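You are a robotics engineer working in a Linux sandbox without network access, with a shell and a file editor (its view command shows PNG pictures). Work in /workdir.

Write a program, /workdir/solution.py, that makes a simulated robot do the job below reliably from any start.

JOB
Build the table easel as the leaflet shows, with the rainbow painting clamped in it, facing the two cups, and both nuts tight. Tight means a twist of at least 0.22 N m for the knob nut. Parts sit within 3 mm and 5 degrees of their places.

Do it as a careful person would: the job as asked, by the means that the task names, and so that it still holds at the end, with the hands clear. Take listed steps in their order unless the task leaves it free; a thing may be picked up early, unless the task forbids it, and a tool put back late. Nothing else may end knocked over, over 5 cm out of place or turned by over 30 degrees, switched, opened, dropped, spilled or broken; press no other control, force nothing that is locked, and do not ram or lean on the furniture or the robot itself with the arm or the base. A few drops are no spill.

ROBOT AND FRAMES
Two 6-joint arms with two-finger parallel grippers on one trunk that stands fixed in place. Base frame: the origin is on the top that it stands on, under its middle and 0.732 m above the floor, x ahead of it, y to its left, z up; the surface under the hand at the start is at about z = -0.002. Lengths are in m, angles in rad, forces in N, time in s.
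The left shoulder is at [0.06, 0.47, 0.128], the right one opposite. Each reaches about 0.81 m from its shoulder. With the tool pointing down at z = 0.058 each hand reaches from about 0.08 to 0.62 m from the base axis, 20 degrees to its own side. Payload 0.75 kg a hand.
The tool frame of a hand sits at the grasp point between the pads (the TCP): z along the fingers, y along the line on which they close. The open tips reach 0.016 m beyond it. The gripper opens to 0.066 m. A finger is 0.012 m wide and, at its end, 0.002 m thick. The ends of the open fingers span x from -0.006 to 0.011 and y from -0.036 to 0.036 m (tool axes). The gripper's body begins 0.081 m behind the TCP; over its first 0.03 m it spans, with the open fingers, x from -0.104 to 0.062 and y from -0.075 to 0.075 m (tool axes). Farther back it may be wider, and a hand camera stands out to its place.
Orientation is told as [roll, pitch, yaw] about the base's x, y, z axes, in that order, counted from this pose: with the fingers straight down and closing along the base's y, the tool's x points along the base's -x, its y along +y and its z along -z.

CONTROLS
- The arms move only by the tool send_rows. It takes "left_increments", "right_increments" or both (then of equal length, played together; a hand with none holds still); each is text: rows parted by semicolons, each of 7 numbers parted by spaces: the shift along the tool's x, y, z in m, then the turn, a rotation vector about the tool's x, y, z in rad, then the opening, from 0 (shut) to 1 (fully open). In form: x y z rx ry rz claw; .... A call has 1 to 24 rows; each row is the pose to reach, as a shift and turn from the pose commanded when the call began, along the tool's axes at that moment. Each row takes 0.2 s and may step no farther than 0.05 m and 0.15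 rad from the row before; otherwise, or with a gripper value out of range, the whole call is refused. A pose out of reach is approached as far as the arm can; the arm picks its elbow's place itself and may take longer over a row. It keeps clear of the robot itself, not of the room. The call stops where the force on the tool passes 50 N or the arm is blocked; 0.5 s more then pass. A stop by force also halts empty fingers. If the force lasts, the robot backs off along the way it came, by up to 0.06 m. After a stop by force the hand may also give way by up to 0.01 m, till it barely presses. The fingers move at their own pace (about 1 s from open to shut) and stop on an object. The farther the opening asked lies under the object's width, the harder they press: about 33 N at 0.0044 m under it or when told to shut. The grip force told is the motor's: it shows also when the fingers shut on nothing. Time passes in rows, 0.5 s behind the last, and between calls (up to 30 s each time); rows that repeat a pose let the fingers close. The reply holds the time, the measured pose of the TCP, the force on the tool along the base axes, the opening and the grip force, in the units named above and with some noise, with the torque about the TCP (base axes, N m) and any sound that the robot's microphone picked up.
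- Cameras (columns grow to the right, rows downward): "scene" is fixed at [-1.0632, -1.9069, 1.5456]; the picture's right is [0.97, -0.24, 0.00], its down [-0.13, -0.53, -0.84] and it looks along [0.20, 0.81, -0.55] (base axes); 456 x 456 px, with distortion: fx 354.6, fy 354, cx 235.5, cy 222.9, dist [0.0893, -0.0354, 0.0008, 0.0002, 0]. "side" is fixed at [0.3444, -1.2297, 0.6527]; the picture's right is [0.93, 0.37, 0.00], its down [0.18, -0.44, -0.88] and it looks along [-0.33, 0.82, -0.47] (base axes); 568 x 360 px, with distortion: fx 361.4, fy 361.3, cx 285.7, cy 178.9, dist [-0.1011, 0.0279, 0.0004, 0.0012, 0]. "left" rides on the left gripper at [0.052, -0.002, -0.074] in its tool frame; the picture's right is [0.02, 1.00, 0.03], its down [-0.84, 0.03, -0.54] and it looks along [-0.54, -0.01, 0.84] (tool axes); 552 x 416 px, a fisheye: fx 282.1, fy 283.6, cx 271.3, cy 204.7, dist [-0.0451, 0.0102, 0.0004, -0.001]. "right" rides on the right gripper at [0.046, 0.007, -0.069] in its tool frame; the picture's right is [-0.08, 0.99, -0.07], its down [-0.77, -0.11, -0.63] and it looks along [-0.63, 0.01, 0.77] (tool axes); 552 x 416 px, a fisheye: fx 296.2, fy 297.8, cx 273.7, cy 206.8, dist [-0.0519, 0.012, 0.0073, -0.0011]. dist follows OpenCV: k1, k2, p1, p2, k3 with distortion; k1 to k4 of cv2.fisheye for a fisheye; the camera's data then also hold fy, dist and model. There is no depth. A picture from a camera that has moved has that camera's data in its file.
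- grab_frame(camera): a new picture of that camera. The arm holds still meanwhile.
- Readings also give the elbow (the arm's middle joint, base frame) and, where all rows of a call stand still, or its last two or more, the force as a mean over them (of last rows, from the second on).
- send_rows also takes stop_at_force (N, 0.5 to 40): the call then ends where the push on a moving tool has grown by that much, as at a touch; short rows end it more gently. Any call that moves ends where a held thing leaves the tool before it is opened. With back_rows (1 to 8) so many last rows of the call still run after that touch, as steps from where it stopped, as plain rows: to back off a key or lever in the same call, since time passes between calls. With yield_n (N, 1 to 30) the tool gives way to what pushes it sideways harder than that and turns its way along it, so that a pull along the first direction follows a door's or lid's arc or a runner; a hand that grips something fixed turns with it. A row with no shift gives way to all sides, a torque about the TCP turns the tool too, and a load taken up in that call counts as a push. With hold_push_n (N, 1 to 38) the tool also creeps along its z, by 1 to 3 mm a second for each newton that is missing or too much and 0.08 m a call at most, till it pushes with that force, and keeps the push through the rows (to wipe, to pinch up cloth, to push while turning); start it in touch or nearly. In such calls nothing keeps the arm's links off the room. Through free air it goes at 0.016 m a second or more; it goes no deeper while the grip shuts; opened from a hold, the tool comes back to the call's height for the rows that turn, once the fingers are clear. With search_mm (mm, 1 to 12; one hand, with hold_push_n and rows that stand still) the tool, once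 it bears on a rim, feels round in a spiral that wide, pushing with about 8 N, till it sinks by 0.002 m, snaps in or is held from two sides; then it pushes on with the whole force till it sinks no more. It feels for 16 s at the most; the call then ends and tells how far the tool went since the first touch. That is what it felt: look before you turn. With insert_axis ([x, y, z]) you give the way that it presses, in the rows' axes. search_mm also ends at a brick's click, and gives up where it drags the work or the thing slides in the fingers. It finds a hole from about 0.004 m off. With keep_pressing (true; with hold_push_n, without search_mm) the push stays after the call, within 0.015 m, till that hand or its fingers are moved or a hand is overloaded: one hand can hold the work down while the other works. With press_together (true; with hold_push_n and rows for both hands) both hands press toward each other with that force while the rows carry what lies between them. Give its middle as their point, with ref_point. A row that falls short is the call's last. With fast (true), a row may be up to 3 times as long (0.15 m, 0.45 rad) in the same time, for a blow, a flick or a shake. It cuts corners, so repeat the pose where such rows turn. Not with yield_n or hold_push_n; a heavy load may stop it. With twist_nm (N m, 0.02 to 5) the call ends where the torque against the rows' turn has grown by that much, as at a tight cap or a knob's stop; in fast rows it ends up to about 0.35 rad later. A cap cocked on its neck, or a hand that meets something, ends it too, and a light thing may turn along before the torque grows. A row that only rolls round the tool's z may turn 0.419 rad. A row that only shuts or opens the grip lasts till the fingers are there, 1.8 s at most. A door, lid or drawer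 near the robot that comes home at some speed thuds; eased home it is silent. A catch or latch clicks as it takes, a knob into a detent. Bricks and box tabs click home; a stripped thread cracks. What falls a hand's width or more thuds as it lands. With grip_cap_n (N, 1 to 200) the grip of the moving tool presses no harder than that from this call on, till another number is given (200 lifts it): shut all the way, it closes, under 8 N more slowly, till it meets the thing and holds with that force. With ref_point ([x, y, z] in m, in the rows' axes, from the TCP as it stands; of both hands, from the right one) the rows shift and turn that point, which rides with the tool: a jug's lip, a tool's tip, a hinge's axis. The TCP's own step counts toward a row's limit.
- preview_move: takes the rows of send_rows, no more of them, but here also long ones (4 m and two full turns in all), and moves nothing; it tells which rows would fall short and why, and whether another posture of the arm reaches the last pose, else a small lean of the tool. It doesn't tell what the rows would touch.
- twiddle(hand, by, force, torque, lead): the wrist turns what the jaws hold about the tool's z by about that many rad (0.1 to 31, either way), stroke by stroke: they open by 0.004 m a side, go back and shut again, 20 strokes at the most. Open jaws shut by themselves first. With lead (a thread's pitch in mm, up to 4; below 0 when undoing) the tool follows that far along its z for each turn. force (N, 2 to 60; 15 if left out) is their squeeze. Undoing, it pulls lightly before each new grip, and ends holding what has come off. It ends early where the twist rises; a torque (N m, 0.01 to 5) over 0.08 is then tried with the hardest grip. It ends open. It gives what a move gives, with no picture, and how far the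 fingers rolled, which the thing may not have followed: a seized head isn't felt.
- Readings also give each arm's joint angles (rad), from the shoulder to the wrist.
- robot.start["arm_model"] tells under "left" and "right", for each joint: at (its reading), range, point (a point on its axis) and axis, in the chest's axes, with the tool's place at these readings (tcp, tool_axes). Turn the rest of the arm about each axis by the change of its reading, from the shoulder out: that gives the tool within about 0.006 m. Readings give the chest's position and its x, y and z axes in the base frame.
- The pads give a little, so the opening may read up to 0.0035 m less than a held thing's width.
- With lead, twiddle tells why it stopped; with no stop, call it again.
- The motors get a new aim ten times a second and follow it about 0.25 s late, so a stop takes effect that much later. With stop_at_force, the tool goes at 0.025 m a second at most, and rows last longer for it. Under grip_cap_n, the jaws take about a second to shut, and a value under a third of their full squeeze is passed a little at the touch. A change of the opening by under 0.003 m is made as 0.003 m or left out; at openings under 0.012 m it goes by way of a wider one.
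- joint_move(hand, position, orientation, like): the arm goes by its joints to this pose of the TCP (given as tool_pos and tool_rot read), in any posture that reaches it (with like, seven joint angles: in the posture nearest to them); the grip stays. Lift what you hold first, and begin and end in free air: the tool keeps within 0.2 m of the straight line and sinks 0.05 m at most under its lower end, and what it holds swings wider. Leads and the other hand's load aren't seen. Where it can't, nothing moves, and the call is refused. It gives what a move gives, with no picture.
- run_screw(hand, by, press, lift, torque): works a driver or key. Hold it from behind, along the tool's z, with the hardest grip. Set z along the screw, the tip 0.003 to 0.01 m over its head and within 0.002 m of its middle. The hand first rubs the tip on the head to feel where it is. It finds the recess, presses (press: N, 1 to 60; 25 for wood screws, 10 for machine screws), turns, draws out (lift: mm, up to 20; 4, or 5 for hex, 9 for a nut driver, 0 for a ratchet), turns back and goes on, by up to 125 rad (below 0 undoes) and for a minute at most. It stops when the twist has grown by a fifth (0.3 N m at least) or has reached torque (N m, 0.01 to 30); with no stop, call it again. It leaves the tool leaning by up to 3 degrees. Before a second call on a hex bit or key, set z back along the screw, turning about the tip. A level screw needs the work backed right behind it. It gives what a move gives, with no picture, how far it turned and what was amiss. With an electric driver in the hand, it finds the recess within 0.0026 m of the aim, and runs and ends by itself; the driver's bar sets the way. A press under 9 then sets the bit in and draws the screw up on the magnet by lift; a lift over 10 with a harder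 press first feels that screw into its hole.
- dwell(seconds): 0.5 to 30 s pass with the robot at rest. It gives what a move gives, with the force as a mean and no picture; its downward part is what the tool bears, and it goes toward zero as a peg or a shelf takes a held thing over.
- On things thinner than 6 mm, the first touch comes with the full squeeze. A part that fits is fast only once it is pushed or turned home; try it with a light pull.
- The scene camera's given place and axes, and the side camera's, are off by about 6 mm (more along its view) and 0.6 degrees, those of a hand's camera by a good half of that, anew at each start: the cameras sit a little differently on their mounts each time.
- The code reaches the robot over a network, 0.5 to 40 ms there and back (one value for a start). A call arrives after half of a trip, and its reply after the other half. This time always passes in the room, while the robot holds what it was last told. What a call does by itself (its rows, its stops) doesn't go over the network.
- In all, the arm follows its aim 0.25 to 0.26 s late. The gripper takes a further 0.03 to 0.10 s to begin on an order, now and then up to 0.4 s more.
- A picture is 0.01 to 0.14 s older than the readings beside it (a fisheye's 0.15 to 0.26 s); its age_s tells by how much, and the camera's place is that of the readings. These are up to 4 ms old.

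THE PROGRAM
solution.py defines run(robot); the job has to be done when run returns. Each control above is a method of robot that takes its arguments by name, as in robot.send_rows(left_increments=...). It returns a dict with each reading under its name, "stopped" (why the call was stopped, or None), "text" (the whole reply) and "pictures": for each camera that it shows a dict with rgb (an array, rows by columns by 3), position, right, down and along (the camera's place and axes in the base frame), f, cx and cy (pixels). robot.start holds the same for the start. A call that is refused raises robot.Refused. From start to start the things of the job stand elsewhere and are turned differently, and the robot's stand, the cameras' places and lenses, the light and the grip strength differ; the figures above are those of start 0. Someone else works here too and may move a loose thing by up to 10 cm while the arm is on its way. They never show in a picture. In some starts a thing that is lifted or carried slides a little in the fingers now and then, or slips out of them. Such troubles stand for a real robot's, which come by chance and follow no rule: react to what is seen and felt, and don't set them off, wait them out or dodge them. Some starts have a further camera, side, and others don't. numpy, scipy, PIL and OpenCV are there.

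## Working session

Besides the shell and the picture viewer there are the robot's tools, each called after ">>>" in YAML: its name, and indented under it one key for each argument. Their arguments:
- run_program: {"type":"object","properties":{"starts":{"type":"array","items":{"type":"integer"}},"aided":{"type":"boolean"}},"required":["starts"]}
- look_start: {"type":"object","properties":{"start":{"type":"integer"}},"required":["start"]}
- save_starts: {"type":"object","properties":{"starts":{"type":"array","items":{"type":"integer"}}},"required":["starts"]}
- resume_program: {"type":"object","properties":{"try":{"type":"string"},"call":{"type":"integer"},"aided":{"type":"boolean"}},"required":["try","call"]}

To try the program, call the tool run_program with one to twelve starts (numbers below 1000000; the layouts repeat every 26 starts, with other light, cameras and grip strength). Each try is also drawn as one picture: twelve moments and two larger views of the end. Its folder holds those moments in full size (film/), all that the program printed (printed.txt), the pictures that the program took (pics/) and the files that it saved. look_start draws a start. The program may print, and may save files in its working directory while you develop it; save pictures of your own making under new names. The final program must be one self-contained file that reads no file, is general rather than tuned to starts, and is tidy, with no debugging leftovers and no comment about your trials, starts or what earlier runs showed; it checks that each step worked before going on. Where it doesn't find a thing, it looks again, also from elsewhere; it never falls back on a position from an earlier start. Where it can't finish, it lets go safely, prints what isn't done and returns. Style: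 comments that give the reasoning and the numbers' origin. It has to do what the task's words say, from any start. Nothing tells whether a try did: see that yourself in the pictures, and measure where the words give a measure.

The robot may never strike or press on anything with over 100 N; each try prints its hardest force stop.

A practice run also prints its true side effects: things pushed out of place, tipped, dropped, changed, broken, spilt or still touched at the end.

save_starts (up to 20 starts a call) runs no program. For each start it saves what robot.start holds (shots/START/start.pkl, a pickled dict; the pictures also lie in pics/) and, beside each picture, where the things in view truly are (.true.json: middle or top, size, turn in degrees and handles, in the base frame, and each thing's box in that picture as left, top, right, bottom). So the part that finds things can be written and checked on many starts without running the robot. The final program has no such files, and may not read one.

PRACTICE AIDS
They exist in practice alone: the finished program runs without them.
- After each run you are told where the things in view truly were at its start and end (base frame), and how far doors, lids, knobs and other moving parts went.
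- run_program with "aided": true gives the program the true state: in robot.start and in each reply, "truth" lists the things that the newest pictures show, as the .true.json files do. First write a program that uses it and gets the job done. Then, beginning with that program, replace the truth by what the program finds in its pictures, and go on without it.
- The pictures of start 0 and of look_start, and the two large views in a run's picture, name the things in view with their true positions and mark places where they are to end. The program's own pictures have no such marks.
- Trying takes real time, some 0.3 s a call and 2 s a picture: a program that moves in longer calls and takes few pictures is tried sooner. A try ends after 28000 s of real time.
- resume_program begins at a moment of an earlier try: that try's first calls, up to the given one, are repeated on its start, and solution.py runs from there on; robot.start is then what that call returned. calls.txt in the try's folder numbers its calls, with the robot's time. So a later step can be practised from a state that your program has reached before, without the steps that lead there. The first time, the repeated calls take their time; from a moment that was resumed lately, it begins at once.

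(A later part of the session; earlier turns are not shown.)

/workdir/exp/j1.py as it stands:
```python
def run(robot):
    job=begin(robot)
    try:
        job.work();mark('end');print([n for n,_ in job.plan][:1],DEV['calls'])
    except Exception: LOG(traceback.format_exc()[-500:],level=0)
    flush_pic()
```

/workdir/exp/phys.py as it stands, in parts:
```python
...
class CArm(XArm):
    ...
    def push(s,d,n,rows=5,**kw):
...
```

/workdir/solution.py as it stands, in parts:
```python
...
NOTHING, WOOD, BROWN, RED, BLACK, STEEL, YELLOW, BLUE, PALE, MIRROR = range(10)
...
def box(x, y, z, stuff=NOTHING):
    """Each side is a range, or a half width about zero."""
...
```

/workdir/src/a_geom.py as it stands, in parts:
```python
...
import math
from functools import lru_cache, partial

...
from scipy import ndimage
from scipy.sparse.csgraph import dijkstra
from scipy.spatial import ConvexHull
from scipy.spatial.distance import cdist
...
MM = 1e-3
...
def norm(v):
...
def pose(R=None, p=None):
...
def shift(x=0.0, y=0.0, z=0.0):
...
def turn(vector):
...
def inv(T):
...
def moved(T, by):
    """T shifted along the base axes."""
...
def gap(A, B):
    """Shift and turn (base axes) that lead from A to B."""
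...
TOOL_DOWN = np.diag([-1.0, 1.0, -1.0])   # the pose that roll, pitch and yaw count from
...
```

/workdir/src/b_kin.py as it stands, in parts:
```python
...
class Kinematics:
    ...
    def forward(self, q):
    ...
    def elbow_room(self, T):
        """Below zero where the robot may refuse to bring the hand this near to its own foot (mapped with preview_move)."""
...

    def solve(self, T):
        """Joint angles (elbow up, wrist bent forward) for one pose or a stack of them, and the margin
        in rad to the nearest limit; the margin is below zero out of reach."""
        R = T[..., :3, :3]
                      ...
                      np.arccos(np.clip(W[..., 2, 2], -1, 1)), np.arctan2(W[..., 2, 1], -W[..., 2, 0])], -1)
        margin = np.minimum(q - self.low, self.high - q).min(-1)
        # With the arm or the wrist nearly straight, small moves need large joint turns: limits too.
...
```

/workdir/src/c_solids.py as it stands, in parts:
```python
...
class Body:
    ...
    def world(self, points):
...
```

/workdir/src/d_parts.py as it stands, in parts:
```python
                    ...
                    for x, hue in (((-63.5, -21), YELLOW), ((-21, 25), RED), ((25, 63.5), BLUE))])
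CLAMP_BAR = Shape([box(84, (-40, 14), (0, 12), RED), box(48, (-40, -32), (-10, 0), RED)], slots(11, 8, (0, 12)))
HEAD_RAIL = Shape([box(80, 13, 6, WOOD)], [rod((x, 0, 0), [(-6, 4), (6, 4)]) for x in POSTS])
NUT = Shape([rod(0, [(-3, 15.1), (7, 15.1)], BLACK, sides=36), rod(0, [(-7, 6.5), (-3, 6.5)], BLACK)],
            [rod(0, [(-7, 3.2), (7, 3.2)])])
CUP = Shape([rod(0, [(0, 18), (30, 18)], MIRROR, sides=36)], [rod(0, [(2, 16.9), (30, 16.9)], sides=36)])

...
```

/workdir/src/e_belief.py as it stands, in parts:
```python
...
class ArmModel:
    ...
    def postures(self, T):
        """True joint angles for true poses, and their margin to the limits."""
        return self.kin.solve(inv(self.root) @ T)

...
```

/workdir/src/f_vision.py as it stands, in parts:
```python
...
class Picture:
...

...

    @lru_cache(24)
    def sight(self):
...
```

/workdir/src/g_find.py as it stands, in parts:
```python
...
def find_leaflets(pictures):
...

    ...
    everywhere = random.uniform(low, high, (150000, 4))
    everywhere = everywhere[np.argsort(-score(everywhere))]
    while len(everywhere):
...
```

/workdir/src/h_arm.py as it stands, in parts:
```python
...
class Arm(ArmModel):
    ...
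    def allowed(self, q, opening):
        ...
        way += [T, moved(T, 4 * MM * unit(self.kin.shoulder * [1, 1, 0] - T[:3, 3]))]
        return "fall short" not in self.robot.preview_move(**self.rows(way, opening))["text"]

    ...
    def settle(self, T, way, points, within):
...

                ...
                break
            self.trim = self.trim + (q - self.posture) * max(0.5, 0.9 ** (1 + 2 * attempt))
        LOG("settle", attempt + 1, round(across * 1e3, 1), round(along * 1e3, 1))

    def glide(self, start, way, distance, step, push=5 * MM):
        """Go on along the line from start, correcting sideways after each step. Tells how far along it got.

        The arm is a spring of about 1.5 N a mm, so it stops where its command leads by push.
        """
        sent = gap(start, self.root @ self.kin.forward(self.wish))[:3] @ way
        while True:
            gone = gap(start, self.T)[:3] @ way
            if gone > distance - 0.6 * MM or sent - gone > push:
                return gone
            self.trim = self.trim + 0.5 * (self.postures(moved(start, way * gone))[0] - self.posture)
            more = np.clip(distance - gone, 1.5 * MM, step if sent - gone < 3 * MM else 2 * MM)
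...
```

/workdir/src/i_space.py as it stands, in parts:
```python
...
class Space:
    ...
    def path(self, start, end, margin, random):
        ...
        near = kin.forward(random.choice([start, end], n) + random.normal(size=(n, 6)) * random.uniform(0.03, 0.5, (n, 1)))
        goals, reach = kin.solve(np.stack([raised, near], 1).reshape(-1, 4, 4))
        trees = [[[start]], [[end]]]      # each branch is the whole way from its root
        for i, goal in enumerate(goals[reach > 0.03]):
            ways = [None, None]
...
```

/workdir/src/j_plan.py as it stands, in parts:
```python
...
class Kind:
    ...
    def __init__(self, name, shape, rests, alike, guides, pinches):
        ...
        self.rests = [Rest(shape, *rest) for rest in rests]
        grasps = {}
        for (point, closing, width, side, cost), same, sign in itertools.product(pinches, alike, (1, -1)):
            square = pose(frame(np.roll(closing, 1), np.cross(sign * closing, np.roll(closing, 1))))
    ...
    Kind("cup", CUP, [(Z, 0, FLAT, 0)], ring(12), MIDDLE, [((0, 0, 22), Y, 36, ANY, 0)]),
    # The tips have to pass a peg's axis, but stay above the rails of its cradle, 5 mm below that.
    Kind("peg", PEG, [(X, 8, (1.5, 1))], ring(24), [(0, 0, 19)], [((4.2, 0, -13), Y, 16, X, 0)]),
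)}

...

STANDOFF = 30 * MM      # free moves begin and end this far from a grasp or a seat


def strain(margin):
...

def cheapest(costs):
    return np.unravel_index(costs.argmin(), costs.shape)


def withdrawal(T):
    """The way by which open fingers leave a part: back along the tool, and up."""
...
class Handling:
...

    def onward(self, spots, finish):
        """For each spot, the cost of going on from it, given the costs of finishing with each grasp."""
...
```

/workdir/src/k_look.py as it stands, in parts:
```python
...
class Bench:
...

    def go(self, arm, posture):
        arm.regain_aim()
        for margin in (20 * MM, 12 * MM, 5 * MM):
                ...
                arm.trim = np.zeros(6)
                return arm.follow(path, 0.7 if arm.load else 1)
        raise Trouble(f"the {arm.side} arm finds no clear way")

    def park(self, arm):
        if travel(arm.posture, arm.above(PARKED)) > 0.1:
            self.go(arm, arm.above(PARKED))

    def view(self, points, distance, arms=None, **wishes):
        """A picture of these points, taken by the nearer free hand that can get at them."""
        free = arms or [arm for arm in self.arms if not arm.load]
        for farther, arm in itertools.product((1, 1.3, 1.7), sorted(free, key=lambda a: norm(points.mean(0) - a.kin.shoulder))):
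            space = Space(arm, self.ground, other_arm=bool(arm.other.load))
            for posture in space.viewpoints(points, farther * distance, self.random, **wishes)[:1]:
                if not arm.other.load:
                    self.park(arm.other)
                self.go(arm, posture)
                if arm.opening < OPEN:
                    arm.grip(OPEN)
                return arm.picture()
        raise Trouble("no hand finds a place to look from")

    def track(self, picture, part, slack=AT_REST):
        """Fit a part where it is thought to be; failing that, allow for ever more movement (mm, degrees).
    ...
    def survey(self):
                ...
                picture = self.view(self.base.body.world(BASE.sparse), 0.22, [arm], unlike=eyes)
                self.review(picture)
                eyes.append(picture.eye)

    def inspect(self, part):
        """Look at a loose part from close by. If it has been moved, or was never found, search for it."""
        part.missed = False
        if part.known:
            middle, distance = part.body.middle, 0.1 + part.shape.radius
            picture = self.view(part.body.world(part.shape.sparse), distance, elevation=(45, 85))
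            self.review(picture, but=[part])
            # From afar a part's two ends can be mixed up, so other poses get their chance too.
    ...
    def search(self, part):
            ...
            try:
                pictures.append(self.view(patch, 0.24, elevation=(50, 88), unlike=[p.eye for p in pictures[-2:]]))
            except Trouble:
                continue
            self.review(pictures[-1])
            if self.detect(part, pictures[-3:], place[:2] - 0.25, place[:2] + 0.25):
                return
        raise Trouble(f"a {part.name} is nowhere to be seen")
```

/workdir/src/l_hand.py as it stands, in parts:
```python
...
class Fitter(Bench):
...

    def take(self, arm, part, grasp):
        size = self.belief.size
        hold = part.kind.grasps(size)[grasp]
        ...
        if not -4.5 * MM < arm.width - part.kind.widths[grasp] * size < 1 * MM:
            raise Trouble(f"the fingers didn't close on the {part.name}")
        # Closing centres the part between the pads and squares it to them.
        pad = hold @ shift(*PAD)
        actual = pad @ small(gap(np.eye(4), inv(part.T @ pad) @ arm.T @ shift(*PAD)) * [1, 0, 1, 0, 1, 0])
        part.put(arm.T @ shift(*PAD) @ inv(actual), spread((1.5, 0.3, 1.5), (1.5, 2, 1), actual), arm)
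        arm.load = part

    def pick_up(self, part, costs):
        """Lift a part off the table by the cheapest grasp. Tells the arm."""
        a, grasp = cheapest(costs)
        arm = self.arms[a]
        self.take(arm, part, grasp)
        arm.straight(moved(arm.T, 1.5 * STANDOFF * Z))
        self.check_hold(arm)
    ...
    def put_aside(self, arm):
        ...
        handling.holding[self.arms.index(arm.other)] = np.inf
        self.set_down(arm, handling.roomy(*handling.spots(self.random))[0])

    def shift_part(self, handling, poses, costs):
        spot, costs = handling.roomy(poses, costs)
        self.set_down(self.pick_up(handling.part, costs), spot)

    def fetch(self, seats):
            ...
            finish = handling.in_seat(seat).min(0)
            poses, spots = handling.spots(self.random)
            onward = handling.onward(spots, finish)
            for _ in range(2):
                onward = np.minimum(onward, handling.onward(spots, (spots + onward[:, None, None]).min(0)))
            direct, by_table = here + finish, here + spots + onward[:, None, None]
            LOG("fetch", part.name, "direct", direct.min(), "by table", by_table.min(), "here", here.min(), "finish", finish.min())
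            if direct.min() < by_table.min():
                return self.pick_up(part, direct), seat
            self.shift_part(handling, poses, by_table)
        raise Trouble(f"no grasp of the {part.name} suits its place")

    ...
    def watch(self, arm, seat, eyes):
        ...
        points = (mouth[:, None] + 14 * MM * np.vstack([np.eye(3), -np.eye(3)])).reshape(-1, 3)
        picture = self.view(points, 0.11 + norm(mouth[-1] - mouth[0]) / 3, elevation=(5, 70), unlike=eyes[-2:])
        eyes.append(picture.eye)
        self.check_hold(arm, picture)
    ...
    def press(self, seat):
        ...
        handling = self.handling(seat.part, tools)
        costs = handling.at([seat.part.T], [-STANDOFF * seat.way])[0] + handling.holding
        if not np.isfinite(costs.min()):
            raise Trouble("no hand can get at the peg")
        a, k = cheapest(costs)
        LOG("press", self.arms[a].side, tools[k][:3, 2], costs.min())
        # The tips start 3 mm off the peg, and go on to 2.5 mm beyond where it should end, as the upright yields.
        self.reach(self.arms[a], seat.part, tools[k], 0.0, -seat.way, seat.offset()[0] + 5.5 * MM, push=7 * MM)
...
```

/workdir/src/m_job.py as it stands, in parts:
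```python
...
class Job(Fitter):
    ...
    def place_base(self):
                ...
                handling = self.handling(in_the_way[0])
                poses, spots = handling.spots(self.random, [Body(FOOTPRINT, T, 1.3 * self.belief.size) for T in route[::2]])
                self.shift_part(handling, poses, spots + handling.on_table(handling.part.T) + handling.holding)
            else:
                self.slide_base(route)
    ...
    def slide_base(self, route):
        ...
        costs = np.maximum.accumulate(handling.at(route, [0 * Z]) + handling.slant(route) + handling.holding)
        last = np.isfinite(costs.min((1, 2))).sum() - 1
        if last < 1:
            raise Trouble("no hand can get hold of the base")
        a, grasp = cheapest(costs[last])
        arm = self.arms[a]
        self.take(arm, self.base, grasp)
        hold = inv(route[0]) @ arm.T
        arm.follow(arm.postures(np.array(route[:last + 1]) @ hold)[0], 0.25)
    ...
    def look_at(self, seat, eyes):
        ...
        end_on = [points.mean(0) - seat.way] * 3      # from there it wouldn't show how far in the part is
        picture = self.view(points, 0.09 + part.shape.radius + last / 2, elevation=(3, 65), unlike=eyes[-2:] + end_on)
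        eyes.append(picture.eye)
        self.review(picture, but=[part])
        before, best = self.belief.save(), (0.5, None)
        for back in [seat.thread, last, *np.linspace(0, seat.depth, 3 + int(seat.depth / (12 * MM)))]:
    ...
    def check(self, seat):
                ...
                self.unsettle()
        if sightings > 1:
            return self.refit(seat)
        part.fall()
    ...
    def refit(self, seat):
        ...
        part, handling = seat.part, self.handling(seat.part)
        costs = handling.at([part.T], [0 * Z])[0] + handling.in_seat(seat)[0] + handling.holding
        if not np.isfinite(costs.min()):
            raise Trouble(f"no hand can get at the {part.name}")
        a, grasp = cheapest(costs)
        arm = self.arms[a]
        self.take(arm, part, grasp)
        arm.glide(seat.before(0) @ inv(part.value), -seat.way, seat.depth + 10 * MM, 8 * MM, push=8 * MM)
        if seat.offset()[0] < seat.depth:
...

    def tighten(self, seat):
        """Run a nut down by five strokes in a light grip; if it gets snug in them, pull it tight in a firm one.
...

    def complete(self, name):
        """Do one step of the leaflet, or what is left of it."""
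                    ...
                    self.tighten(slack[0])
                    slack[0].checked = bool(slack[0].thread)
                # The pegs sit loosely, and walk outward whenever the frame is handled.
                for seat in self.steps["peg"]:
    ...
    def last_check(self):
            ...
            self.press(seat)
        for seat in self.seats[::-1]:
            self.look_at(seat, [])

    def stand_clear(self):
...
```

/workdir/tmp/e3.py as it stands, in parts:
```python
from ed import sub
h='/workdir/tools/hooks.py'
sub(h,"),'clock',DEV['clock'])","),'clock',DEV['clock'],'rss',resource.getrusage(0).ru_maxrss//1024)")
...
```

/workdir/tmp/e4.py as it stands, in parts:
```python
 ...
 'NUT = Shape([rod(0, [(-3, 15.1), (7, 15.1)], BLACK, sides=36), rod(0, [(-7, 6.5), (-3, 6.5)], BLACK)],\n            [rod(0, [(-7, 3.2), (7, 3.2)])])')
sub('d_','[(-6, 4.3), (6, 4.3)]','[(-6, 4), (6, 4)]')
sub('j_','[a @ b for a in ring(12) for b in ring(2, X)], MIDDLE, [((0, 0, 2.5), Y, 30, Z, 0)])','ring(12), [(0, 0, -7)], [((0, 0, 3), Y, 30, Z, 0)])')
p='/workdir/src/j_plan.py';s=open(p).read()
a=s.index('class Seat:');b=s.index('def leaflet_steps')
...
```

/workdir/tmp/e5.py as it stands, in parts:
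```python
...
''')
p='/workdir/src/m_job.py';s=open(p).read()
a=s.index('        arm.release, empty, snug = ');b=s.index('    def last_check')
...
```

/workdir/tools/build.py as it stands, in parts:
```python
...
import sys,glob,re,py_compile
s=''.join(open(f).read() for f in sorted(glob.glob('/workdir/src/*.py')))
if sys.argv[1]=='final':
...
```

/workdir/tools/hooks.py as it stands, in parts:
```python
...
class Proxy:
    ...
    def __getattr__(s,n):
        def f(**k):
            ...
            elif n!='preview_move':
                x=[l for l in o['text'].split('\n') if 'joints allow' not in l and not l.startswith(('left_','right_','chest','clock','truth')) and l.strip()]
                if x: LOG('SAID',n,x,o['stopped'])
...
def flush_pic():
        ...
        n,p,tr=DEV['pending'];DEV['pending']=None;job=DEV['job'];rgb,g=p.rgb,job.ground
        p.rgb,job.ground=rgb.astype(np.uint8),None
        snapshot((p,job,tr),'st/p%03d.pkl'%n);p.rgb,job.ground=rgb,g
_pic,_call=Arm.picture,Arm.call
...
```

```bash
cd /workdir && cat > tmp/e2.py <<'E'
from ed import sub
import re,glob
# ---- shapes
sub('d_','box(48, (-40, -32), (-10, 0), RED)','box(30, (-40, -35), (-10, 0), RED)')
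sub('d_','(2, 16.9), (30, 16.9)','(2, 17.2), (30, 17.2)')
sub('d_','[(-6, 4), (6, 4)]','[(-6, 4.3), (6, 4.3)]')
sub('d_','[(-3, 15.1), (7, 15.1)]','[(-3, 15.2), (7, 15.2)]')
# ---- memory
for f in glob.glob('/workdir/src/*.py')+glob.glob('/workdir/tools/*.py'):
    s=open(f).read();t=re.sub(r'(picture|self|p|pic)\.(sight|tones|ink|edges)\(\)',r'\1.\2',s)
    t=re.sub(r'@lru_cache\(24\)\n    def (sight|tones|ink|edges)\(self\)',r'@cached_property\n    def \1(self)',t).replace('lru_cache(24)','lru_cache(18)')
    if t!=s: open(f,'w').write(t)
sub('a_','import lru_cache, partial','import cached_property, lru_cache, partial')
sub('a_','from scipy.sparse.csgraph import dijkstra\n','')
sub('g_','everywhere[np.argsort(-score(everywhere))]','everywhere[np.argsort(-np.concatenate([score(some) for some in np.split(everywhere, 15)]))]')
# ---- joint limits apply to the motors' angles
sub('b_','''    def solve(self, T):
        """Joint angles (elbow up, wrist bent forward) for one pose or a stack of them, and the margin
        in rad to the nearest limit; the margin is below zero out of reach."""''','''    def solve(self, T, offset=0.0):
        """Joint angles (elbow up, wrist bent forward) for one pose or a stack of them, and the margin in rad
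        to the nearest limit; the margin is below zero out of reach. The limits shift with the joints' offset."""''')
sub('b_','np.minimum(q - self.low, self.high - q).min(-1)','np.minimum(q - offset - self.low, self.high + offset - q).min(-1)')
sub('e_','return self.kin.solve(inv(self.root) @ T)','return self.kin.solve(inv(self.root) @ T, self.offset.value)')
sub('i_','.reshape(-1, 4, 4))\n        trees','.reshape(-1, 4, 4), self.arm.offset.value)\n        trees')
sub('i_','reach > 0.03','reach > 0.05')
# ---- arm
sub('h_','''        return "fall short" not in self.robot.preview_move(**self.rows(way, opening))["text"]''',
'''        return f" {len(way)} (row" not in self.robot.preview_move(**self.rows(way, opening))["text"]      # it lists the short rows''')
sub('h_','''max(0.5, 0.9 ** (1 + 2 * attempt))
''','''max(0.5, 0.9 ** (1 + 2 * attempt))
            if gap(T, self.root @ self.kin.forward(q + self.trim))[:3] @ way > 10 * MM:
                self.trim = np.zeros(6)
                self.play([q + back] * 2)
                raise Trouble(f"something is in the {self.side} hand's way")
''')
sub('h_','''        The arm is a spring of about 1.5 N a mm, so it stops where its command leads by push.
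        """
        sent = gap(start, self.root @ self.kin.forward(self.wish))[:3] @ way
        while True:
            gone = gap(start, self.T)[:3] @ way
            if gone > distance - 0.6 * MM or sent - gone > push:
                return gone
''','''        The arm is a spring of about 1.5 N a mm. It is blocked where its command leads by push and the last
        5 mm of that have hardly moved it: friction alone makes it trail, but not stand.
        """
        sent, trace = gap(start, self.root @ self.kin.forward(self.wish))[:3] @ way, []
        while True:
            gone = gap(start, self.T)[:3] @ way
            trace.append((sent, gone))
            stands = len(trace) > 1 and gone - np.interp(sent - 5 * MM, *zip(*trace)) < 1.5 * MM
            if gone > distance - 0.6 * MM or sent - gone > (push if stands else push + 5 * MM):
                return gone
''')
# ---- planner
sub('j_','''        grasps = {}
        for (point, closing, width, side, cost), same, sign in itertools.product(pinches, alike, (1, -1)):''','''        grasps, up = {}, self.rests[0].R[2]
        level = [same for same in alike if abs(up @ same[:3, :3] @ up) > 0.99]      # the others would only tip the fingers
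        for (point, closing, width, side, cost), same, sign in itertools.product(pinches, level, (1, -1)):''')
sub('j_','''    # The tips have to pass a peg's axis, but stay above the rails of its cradle, 5 mm below that.
    Kind("peg", PEG, [(X, 8, (1.5, 1))], ring(24), [(0, 0, 19)], [((4.2, 0, -13), Y, 16, X, 0)]),''','''    # The tips have to pass a peg's axis, but stay above the rails of its cradle, 5 mm below that.
    # Where the hand has to lean across the cradle, it takes the peg by its ends.
    Kind("peg", PEG, [(X, 8, (1.5, 1))], ring(24), [(0, 0, 19)], [((4.2, 0, -13), Y, 16, X, 0), ((1.8, 0, -2.5), Z, 43, X, 1)]),''')
s=open('/workdir/src/j_plan.py').read()
s=s[:s.index('    def onward(self')]+'''    def stopover(self, random, here=0.0, finish=0.0, keep_out=()):
        """The best spot to set the part down on, and the costs of going by way of it.

        here and finish are the costs of taking it up now and of its last move; it may need three spots in all.
        Whether the hand has room is slow to work out, so that is done only for the spot that seems best so far.
        """
        (poses, spots), tried = self.spots(random, keep_out), []
        while len(tried) < 80:
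            to_go = finish
            for _ in range(3):
                onward = spots + REGRASP + (spots + self.holding + to_go).min((1, 2), keepdims=True)
                to_go = np.minimum(finish, onward.min(0))
            k = (here + onward).min((1, 2)).argmin()
            if k in tried:
                return poses[k], here + onward[k]
            tried.append(k)
            spots[k] = np.maximum(spots[k], self.on_table(poses[k], spots[k]))
        return None, self.holding + np.inf

    def best(self, costs):
        """The arm and the grasp that cost least."""
        if not np.isfinite(costs.min()):
            raise Trouble(f"no hand has a way to handle the {self.part.name}")
        a, grasp = np.unravel_index(costs.argmin(), costs.shape)
        return self.arms[a], grasp
'''
open('/workdir/src/j_plan.py','w').write(s)
sub('j_','''def cheapest(costs):
    return np.unravel_index(costs.argmin(), costs.shape)


''','')
sub('j_','''a grasp or a seat
''','''a grasp or a seat
REGRASP = 3             # setting a part down to take it anew costs as much as a very poor grasp
''')
# ---- looking
sub('k_','''    def go(self, arm, posture):
        arm.regain_aim()''','''    def try_to_go(self, arm, posture):
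        arm.regain_aim()''')
sub('k_','''                return arm.follow(path, 0.7 if arm.load else 1)
        raise Trouble(f"the {arm.side} arm finds no clear way")
''','''                arm.follow(path, 0.7 if arm.load else 1)
                return True
        return False

    def go(self, arm, posture):
        if not self.try_to_go(arm, posture):
            raise Trouble(f"the {arm.side} arm finds no clear way")
''')
sub('k_','''that can get at them."""''','''that can get at them; None if neither can."""''')
sub('k_','(1, 1.3, 1.7)','(1, 1.3, 1.7, 2.3)')
sub('k_','''**wishes)[:1]:
                if not arm.other.load:
                    self.park(arm.other)
                self.go(arm, posture)
                if arm.opening < OPEN:
                    arm.grip(OPEN)
                return arm.picture()
        raise Trouble("no hand finds a place to look from")
''','''**wishes)[:1]:
                if not arm.other.load:
                    self.park(arm.other)
                if self.try_to_go(arm, posture):
                    if arm.opening < OPEN:
                        arm.grip(OPEN)
                    return arm.picture()
        LOG("no view")
        return None
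''')
sub('k_','''                self.review(picture)
                eyes.append(picture.eye)
''','''                if picture:
                    self.review(picture)
                    eyes.append(picture.eye)
''')
sub('k_','''        part.missed = False
        if part.known:
            middle, distance = part.body.middle, 0.1 + part.shape.radius
            picture = self.view(part.body.world(part.shape.sparse), distance, elevation=(45, 85))
            self.review''','''        part.missed, middle = False, part.body.middle
        picture = part.known and self.view(part.body.world(part.shape.sparse), 0.1 + part.shape.radius, elevation=(45, 85))
        if picture:
            self.review''')
sub('k_','''            try:
                pictures.append(self.view(patch, 0.24, elevation=(50, 88), unlike=[p.eye for p in pictures[-2:]]))
            except Trouble:
                continue
            self.review(pictures[-1])
            if self.detect(part, pictures[-3:], place[:2] - 0.25, place[:2] + 0.25):
                return
''','''            picture = self.view(patch, 0.24, elevation=(50, 88), unlike=[p.eye for p in pictures[-2:]])
            if picture:
                pictures = pictures[-2:] + [picture]
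                self.review(picture)
                if self.detect(part, pictures, place[:2] - 0.25, place[:2] + 0.25):
                    return
''')
# ---- hands
sub('l_','''    def take(self, arm, part, grasp):
        size''','''    def pinch(self, part, arm, grasp):
        size''')
sub('l_','''{part.name}")
        # Closing centres the part between the pads and squares it to them.
        pad = hold @ shift(*PAD)
''','''{part.name}")

    def take(self, part, arm, grasp):
        """Pinch a part and count it as the hand's load. Closing centres it between the pads and squares it to them."""
        self.pinch(part, arm, grasp)
        pad = scaled(part.kind.pads[grasp], self.belief.size)
''')
sub('l_','''    def pick_up(self, part, costs):
        """Lift a part off the table by the cheapest grasp. Tells the arm."""
        a, grasp = cheapest(costs)
        arm = self.arms[a]
        self.take(arm, part, grasp)
''','''    def pick_up(self, handling, costs):
        """Lift a part off the table by the cheapest grasp. Tells the arm."""
        arm, grasp = handling.best(costs)
        self.take(handling.part, arm, grasp)
''')
sub('l_','''        self.set_down(arm, handling.roomy(*handling.spots(self.random))[0])

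    def shift_part(self, handling, poses, costs):
        spot, costs = handling.roomy(poses, costs)
        self.set_down(self.pick_up(handling.part, costs), spot)
''','''        spot, costs = handling.stopover(self.random)
        self.set_down(handling.best(costs)[0], spot)
''')
sub('l_','''            poses, spots = handling.spots(self.random)
            onward = handling.onward(spots, finish)
            for _ in range(2):
                onward = np.minimum(onward, handling.onward(spots, (spots + onward[:, None, None]).min(0)))
            direct, by_table = here + finish, here + spots + onward[:, None, None]
            LOG("fetch", part.name, "direct", direct.min(), "by table", by_table.min(), "here", here.min(), "finish", finish.min())
            if direct.min() < by_table.min():
                return self.pick_up(part, direct), seat
            self.shift_part(handling, poses, by_table)
''','''            spot, by_table = handling.stopover(self.random, here, finish)
            LOG("fetch", part.name, "direct", (here + finish).min(), "by table", by_table.min(), "here", here.min(), "finish", finish.min())
            if (here + finish).min() < by_table.min():
                return self.pick_up(handling, here + finish), seat
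            self.set_down(self.pick_up(handling, by_table), spot)
''')
sub('l_','''        picture = self.view(points, 0.11 + norm(mouth[-1] - mouth[0]) / 3, elevation=(5, 70), unlike=eyes[-2:])
''','''        picture = self.view(points, 0.11 + norm(mouth[-1] - mouth[0]) / 3, elevation=(5, 70), unlike=eyes[-2:]) or arm.picture()
''')
sub('l_','''        costs = handling.at([seat.part.T], [-STANDOFF * seat.way])[0] + handling.holding
        if not np.isfinite(costs.min()):
            raise Trouble("no hand can get at the peg")
        a, k = cheapest(costs)
        LOG("press", self.arms[a].side, tools[k][:3, 2], costs.min())
''','''        arm, k = handling.best(handling.at([seat.part.T], [-STANDOFF * seat.way])[0] + handling.holding)
        LOG("press", arm.side, tools[k][:3, 2])
''')
s=open('/workdir/src/l_hand.py').read().replace('self.arms[a]','arm');open('/workdir/src/l_hand.py','w').write(s)
# ---- job
sub('m_','''                poses, spots = handling.spots(self.random, [Body(FOOTPRINT, T, 1.3 * self.belief.size) for T in route[::2]])
                self.shift_part(handling, poses, spots + handling.on_table(handling.part.T) + handling.holding)
''','''                spot, costs = handling.stopover(self.random, handling.on_table(handling.part.T) + handling.holding,
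                                                keep_out=[Body(FOOTPRINT, T, 1.3 * self.belief.size) for T in route[::2]])
                self.set_down(self.pick_up(handling, costs), spot)
''')
sub('m_','''        last = np.isfinite(costs.min((1, 2))).sum() - 1
        if last < 1:
            raise Trouble("no hand can get hold of the base")
        a, grasp = cheapest(costs[last])
        arm = self.arms[a]
        self.take(arm, self.base, grasp)
''','''        last = max(np.isfinite(costs.min((1, 2))).sum() - 1, 1)
        arm, grasp = handling.best(costs[last])
        self.take(self.base, arm, grasp)
''')
sub('m_','''unlike=eyes[-2:] + end_on)
''','''unlike=eyes[-2:] + end_on)
        if not picture:
            raise Trouble(f"no hand finds a place to look at the {part.name} from")
''')
sub('m_','''        if sightings > 1:
            return''','''        later = [other for other in self.seats[self.seats.index(seat):] if other.part and other.kind is not seat.kind]
        if later or seat.strokes:
            raise Trouble(f"the {part.name} is built in, but isn't in its place")
        if sightings > 1:
            return''')
sub('m_','''        costs = handling.at([part.T], [0 * Z])[0] + handling.in_seat(seat)[0] + handling.holding
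        if not np.isfinite(costs.min()):
            raise Trouble(f"no hand can get at the {part.name}")
        a, grasp = cheapest(costs)
        arm = self.arms[a]
        self.take(arm, part, grasp)
''','''        arm, grasp = handling.best(handling.at([part.T], [0 * Z])[0] + handling.in_seat(seat)[0] + handling.holding)
        self.take(part, arm, grasp)
''')
s=open('/workdir/src/m_job.py').read()
a,b=s.index('    def tighten('),s.index('    def complete(')
s=s[:a]+'''    def hold_base(self, arm):
        handling = self.handling(self.base)
        handling.holding[self.arms.index(arm.other)] = np.inf
        self.pinch(self.base, *handling.best(handling.at([self.base.T], [0 * Z])[0] + handling.holding))
        self.unsettle()

    def tighten(self, seat):
        """Turn a nut by some strokes. The first six run it down, in a grip too light to harm the thread.

        Then the other hand holds the base, or the easel would turn along, and they go on in twos, firmly.
        """
        def tool(up):
            # At this height the tips hold the nut all the way down and still clear the head rail by 5 mm.
            T = pose(TOOL_DOWN, seat.before(14 * MM + up)[:3, 3])
            return T @ turn((-STROKE / 2 - arm.postures(T)[0][5]) * Z)

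        arm, firmly = min(self.arms, key=lambda arm: norm(seat.T[:3, 3] - arm.kin.shoulder)), seat.strokes >= 6
        if seat.strokes > 24:
            raise Trouble("the nut doesn't get tight")
        (self.hold_base if firmly else self.park)(arm.other)
        arm.grip(56 * MM)
        self.go(arm, arm.postures(tool(STANDOFF))[0])
        for _ in range(2 if firmly else 6 - seat.strokes):
            self.review(arm.picture())
            arm.release = arm.opening
            arm.settle(tool(0), -Z, [PAD], 1 * MM)
            seat.strokes += 1
            if firmly:
                over = self.pull_tight(arm)
                seat.thread, seat.checked = seat.thread * (not over), not over
            else:
                arm.shut(6)
                over = arm.roll(STROKE, twist_nm=0.15)["stopped"]
                seat.strokes = 6 if over else seat.strokes
            LOG("stroke", seat.strokes, round(arm.q[5], 2), round(arm.width * 1e3, 1), gap(seat.T, arm.T)[:3] * 1e3, TRUE(seat))
            arm.wish = arm.posture
            arm.grip(arm.release)
            arm.straight(moved(arm.T, 15 * MM * Z))
            arm.release = None
            seat.expect(max(seat.thread - seat.strokes * STROKE / (2 * math.pi) * PITCH * MM, 0))
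            self.unsettle()
            arm.regain_aim()
            if not seat.thread:
                break
            arm.follow([arm.postures(tool(STANDOFF))[0]], 1.1)
            if over:
                break
        if firmly:
            self.let_go(arm.other)

    def pull_tight(self, arm):
        """One firm stroke, step by step. Tells whether the nut got tight in it.

        The hand's roll tells the twist, less what the joint's own friction shows when it turns empty.
        """
        def twist(angle):
            return arm.roll(angle)[arm.side + "_torque"][2]

        friction, twists = np.mean([twist(0.05) for _ in range(4)]), np.zeros(1)
        arm.shut()
        # Once the nut is down the twist grows by 0.6 N m a rad. It is read to 0.025: three times over 0.3 is no chance.
        while arm.wish[5] < STROKE / 2 - 0.1 and arm.width > 22 * MM:
            twists = np.append(twists, twist(0.3 if twists[-1] < 0.1 else 0.07) - friction)
            LOG("  pull", round(friction, 2), twists[-1:], round(arm.width * 1e3, 1), level=2)
            if sum(twists[-5:] > 0.3) > 2 or twists[-1] > 0.45:
                return True
        return False

'''+s[b:]
open('/workdir/src/m_job.py','w').write(s)
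sub('m_','''                    slack[0].checked = bool(slack[0].thread)
''','')
sub('m_','''        for seat in self.seats[::-1]:
            self.look_at(seat, [])
''','''        for seat in self.seats:
            seat.checked = False
        self.complete("cup")
''')
sub('/workdir/tools/hooks.py','''        p.rgb,job.ground=rgb.astype(np.uint8),None
        snapshot((p,job,tr),'st/p%03d.pkl'%n);p.rgb,job.ground=rgb,g''','''        p=copy.copy(p);p.rgb,job.ground=rgb.astype(np.uint8),None
        for k in('sight','tones','ink','edges'): vars(p).pop(k,None)
        snapshot((p,job,tr),'st/p%03d.pkl'%n);job.ground=g''')
sub('/workdir/tools/hooks.py',"'clock','truth'))","'clock','truth','stops so far'))")
open('/workdir/tools/hooks.py','a').write('''
# Tries run side by side in little memory: one at a time does the survey's large computation.
import fcntl,ctypes
_choose,_view=choose,Bench.view
def choose(thing,c,pictures,**k):
    if len(pictures)>10 and not DEV.get('lock'): DEV['lock']=open('/workdir/tmp/lock%d'%(os.getpid()%2),'w');fcntl.flock(DEV['lock'],fcntl.LOCK_EX)
    return _choose(thing,c,pictures,**k)
def view(s,*a,**k):
    if DEV.get('lock'):
        for p in s.ground.chart.pictures: vars(p).clear()
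        Picture.likeness.cache_clear();Picture.edge_distance.cache_clear();DEV.pop('lock').close()
    ctypes.CDLL('libc.so.6').malloc_trim(0);return _view(s,*a,**k)
Bench.view=view
''')
E
tools/py tmp/e2.py && grep -n "tint" src/*.py | cut -c1-140; tools/build.py dev tools/hooks.py exp/j1.py
cat > tmp/p2.py <<'E'
from off import *
import time
for run,c in (('038_start0',501),('038_start1',283),('038_start4',562)):
    job=ck(run,c);job.setbacks=0
    for part in job.parts:
        if part.name=='peg' and not part.seat and part.known:
            t=time.time();h=job.handling(part);here=h.on_table(part.T)+h.holding
            seat=[s for s in job.steps['peg'] if not s.part][0]
            fin=h.in_seat(seat).min(0);spot,bt=h.stopover(job.random,here,fin)
            print(run,part.T[:3,3]*1e3,(here+fin).min(),bt.min(),spot[:3,3],time.time()-t)
            for a,g in np.argwhere(np.isfinite(here)):
                T=part.T@h.grasps[g];arm=job.arms[a];q,m=arm.postures(T)
                print('  ',a,g,part.kind.widths[g],'z',T[:3,2],'x',T[:3,0],'room %.0f'%(arm.kin.elbow_room(T)*1e3),'cost %.2f'%here[a,g])
for run,c in (('038_start2',1651),('038_start3',1226),('038_start5',996)):
    job=ck(run,c);job.setbacks=0;h=job.handling(job.base);c=h.at([job.base.T],[0*Z])[0]+h.holding
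    for a in(0,1): g=c[a].argmin();print(run,a,np.isfinite(c[a]).sum(),c[a,g].round(2),job.base.kind.pads[g][:3,3]*1e3,h.grasps[g][:3,2])
E
tools/py tmp/p2.py
```

```text
src/f_vision.py:100:        logs = np.log(cv2.GaussianBlur(self.rgb, (0, 0), 0.8) + 6) - self.arm.tint
src/f_vision.py:334:    arm.tint = np.median(logs - logs.mean(1, keepdims=True), 0)
2521 lines
038_start0 [181.02 415.84  15.72] inf 7.497394571936235 [0.09 0.21 0.01] 0.6023061275482178
   0 59 0.043000000000000003 z [-0.26 -0.02 -0.97] x [-0.96 -0.07  0.26] room -44 cost 3.61
   0 60 0.043000000000000003 z [-0.5  -0.04 -0.87] x [-0.86 -0.06  0.5 ] room -29 cost 3.01
   0 73 0.043000000000000003 z [-0.5  -0.04 -0.87] x [ 0.86  0.06 -0.5 ] room -34 cost 3.45
   0 74 0.043000000000000003 z [-0.71 -0.05 -0.71] x [ 0.71  0.05 -0.71] room -21 cost 3.29
038_start1 [207.4  515.24  16.43] inf 6.8795456117155815 [0.08 0.14 0.01] 0.5196409225463867
   0 4 0.016 z [-0.02 -0.7  -0.71] x [ 0.02  0.71 -0.7 ] room -33 cost 2.20
   0 5 0.016 z [-0.01 -0.5  -0.87] x [ 0.02  0.87 -0.5 ] room -38 cost 2.22
   0 6 0.016 z [-0.01 -0.25 -0.97] x [ 0.02  0.97 -0.25] room -44 cost 2.97
   0 17 0.016 z [-0.02 -0.7  -0.71] x [-0.02 -0.71  0.7 ] room -32 cost 2.04
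   0 18 0.016 z [-0.01 -0.5  -0.87] x [-0.02 -0.87  0.5 ] room -36 cost 2.13
   0 19 0.016 z [-0.01 -0.25 -0.97] x [-0.02 -0.97  0.25] room -42 cost 2.42
   0 58 0.043000000000000003 z [ 0.    0.01 -1.  ] x [-1.    0.02 -0.  ] room -43 cost 3.41
   0 59 0.043000000000000003 z [-0.26  0.01 -0.97] x [-0.97  0.02  0.26] room -24 cost 2.44
   0 60 0.043000000000000003 z [-0.5   0.02 -0.87] x [-0.87  0.02  0.5 ] room -7 cost 1.68
038_start4 [148.92 359.7   16.12] inf inf [0.25 0.19 0.01] 0.5437517166137695
038_start2 0 7 0.26 [-89.25  54.    15.06] [ 0.   -0.5  -0.87]
038_start2 1 9 0.29 [89.25 54.   15.06] [ 0.   -0.5  -0.87]
038_start3 0 7 0.24 [89.25 54.   15.19] [ 0.   -0.71 -0.71]
038_start3 1 3 0.46 [89.25 54.   15.06] [ 0.   -0.5  -0.87]
038_start5 0 13 0.25 [-89.25  54.    15.06] [ 0.   -0.5  -0.87]
038_start5 1 9 0.27 [89.25 54.   15.06] [ 0.   -0.5  -0.87]
```

```bash
cd /workdir && wc -l src/* && ls tools exp tmp | head -150
```

```text
   133 src/a_geom.py
    83 src/b_kin.py
   141 src/c_solids.py
    65 src/d_parts.py
   208 src/e_belief.py
   334 src/f_vision.py
   208 src/g_find.py
   185 src/h_arm.py
   126 src/i_space.py
   291 src/j_plan.py
   165 src/k_look.py
   203 src/l_hand.py
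   292 src/m_job.py
  2434 total
exp:
cal4.py
common.py
e1.py
e2.py
e3.py
e4.py
e5.py
e6.py
j1.py
j2.py
j3.py
j4.py
j5.py
j6.py
old_kin.py
phys.py
s1.py

tmp:
BF.pkl
P4b.pkl
a.png
b.png
c1.py
c2.py
cal.py
cal4.pkl
cam.py
col0.npy
col1.npy
col10.npy
col11.npy
col2.npy
col3.npy
col4.npy
col5.npy
col6.npy
col7.npy
col8.npy
col9.npy
d1.py
e.py
e1.py
e2.py
e3.py
e4.py
e5.py
fing.pkl
fing.py
g1.py
k1.py
k2.py
l1.py
l2.py
lay1.png
lay2.png
mem.txt
o1.txt
o2.txt
o7
o8
p1.py
p2.py
p3.py
p4.py
p5.py
p6.py
p7.py
p8.py
r1.py
r2.py
r3.py
r4.py
resume.py
s1.py
s2.py
t.py
t1.py
t2.py
v1.py
v2.py
v3.py

tools:
basepath.py
build.py
dev.py
dims.py
ed.py
hooks.py
lg
lgs
lq
mk.sh
mo.py
off.py
py
res
score.py
sheet.py
truth.py
view.py
why.py
```

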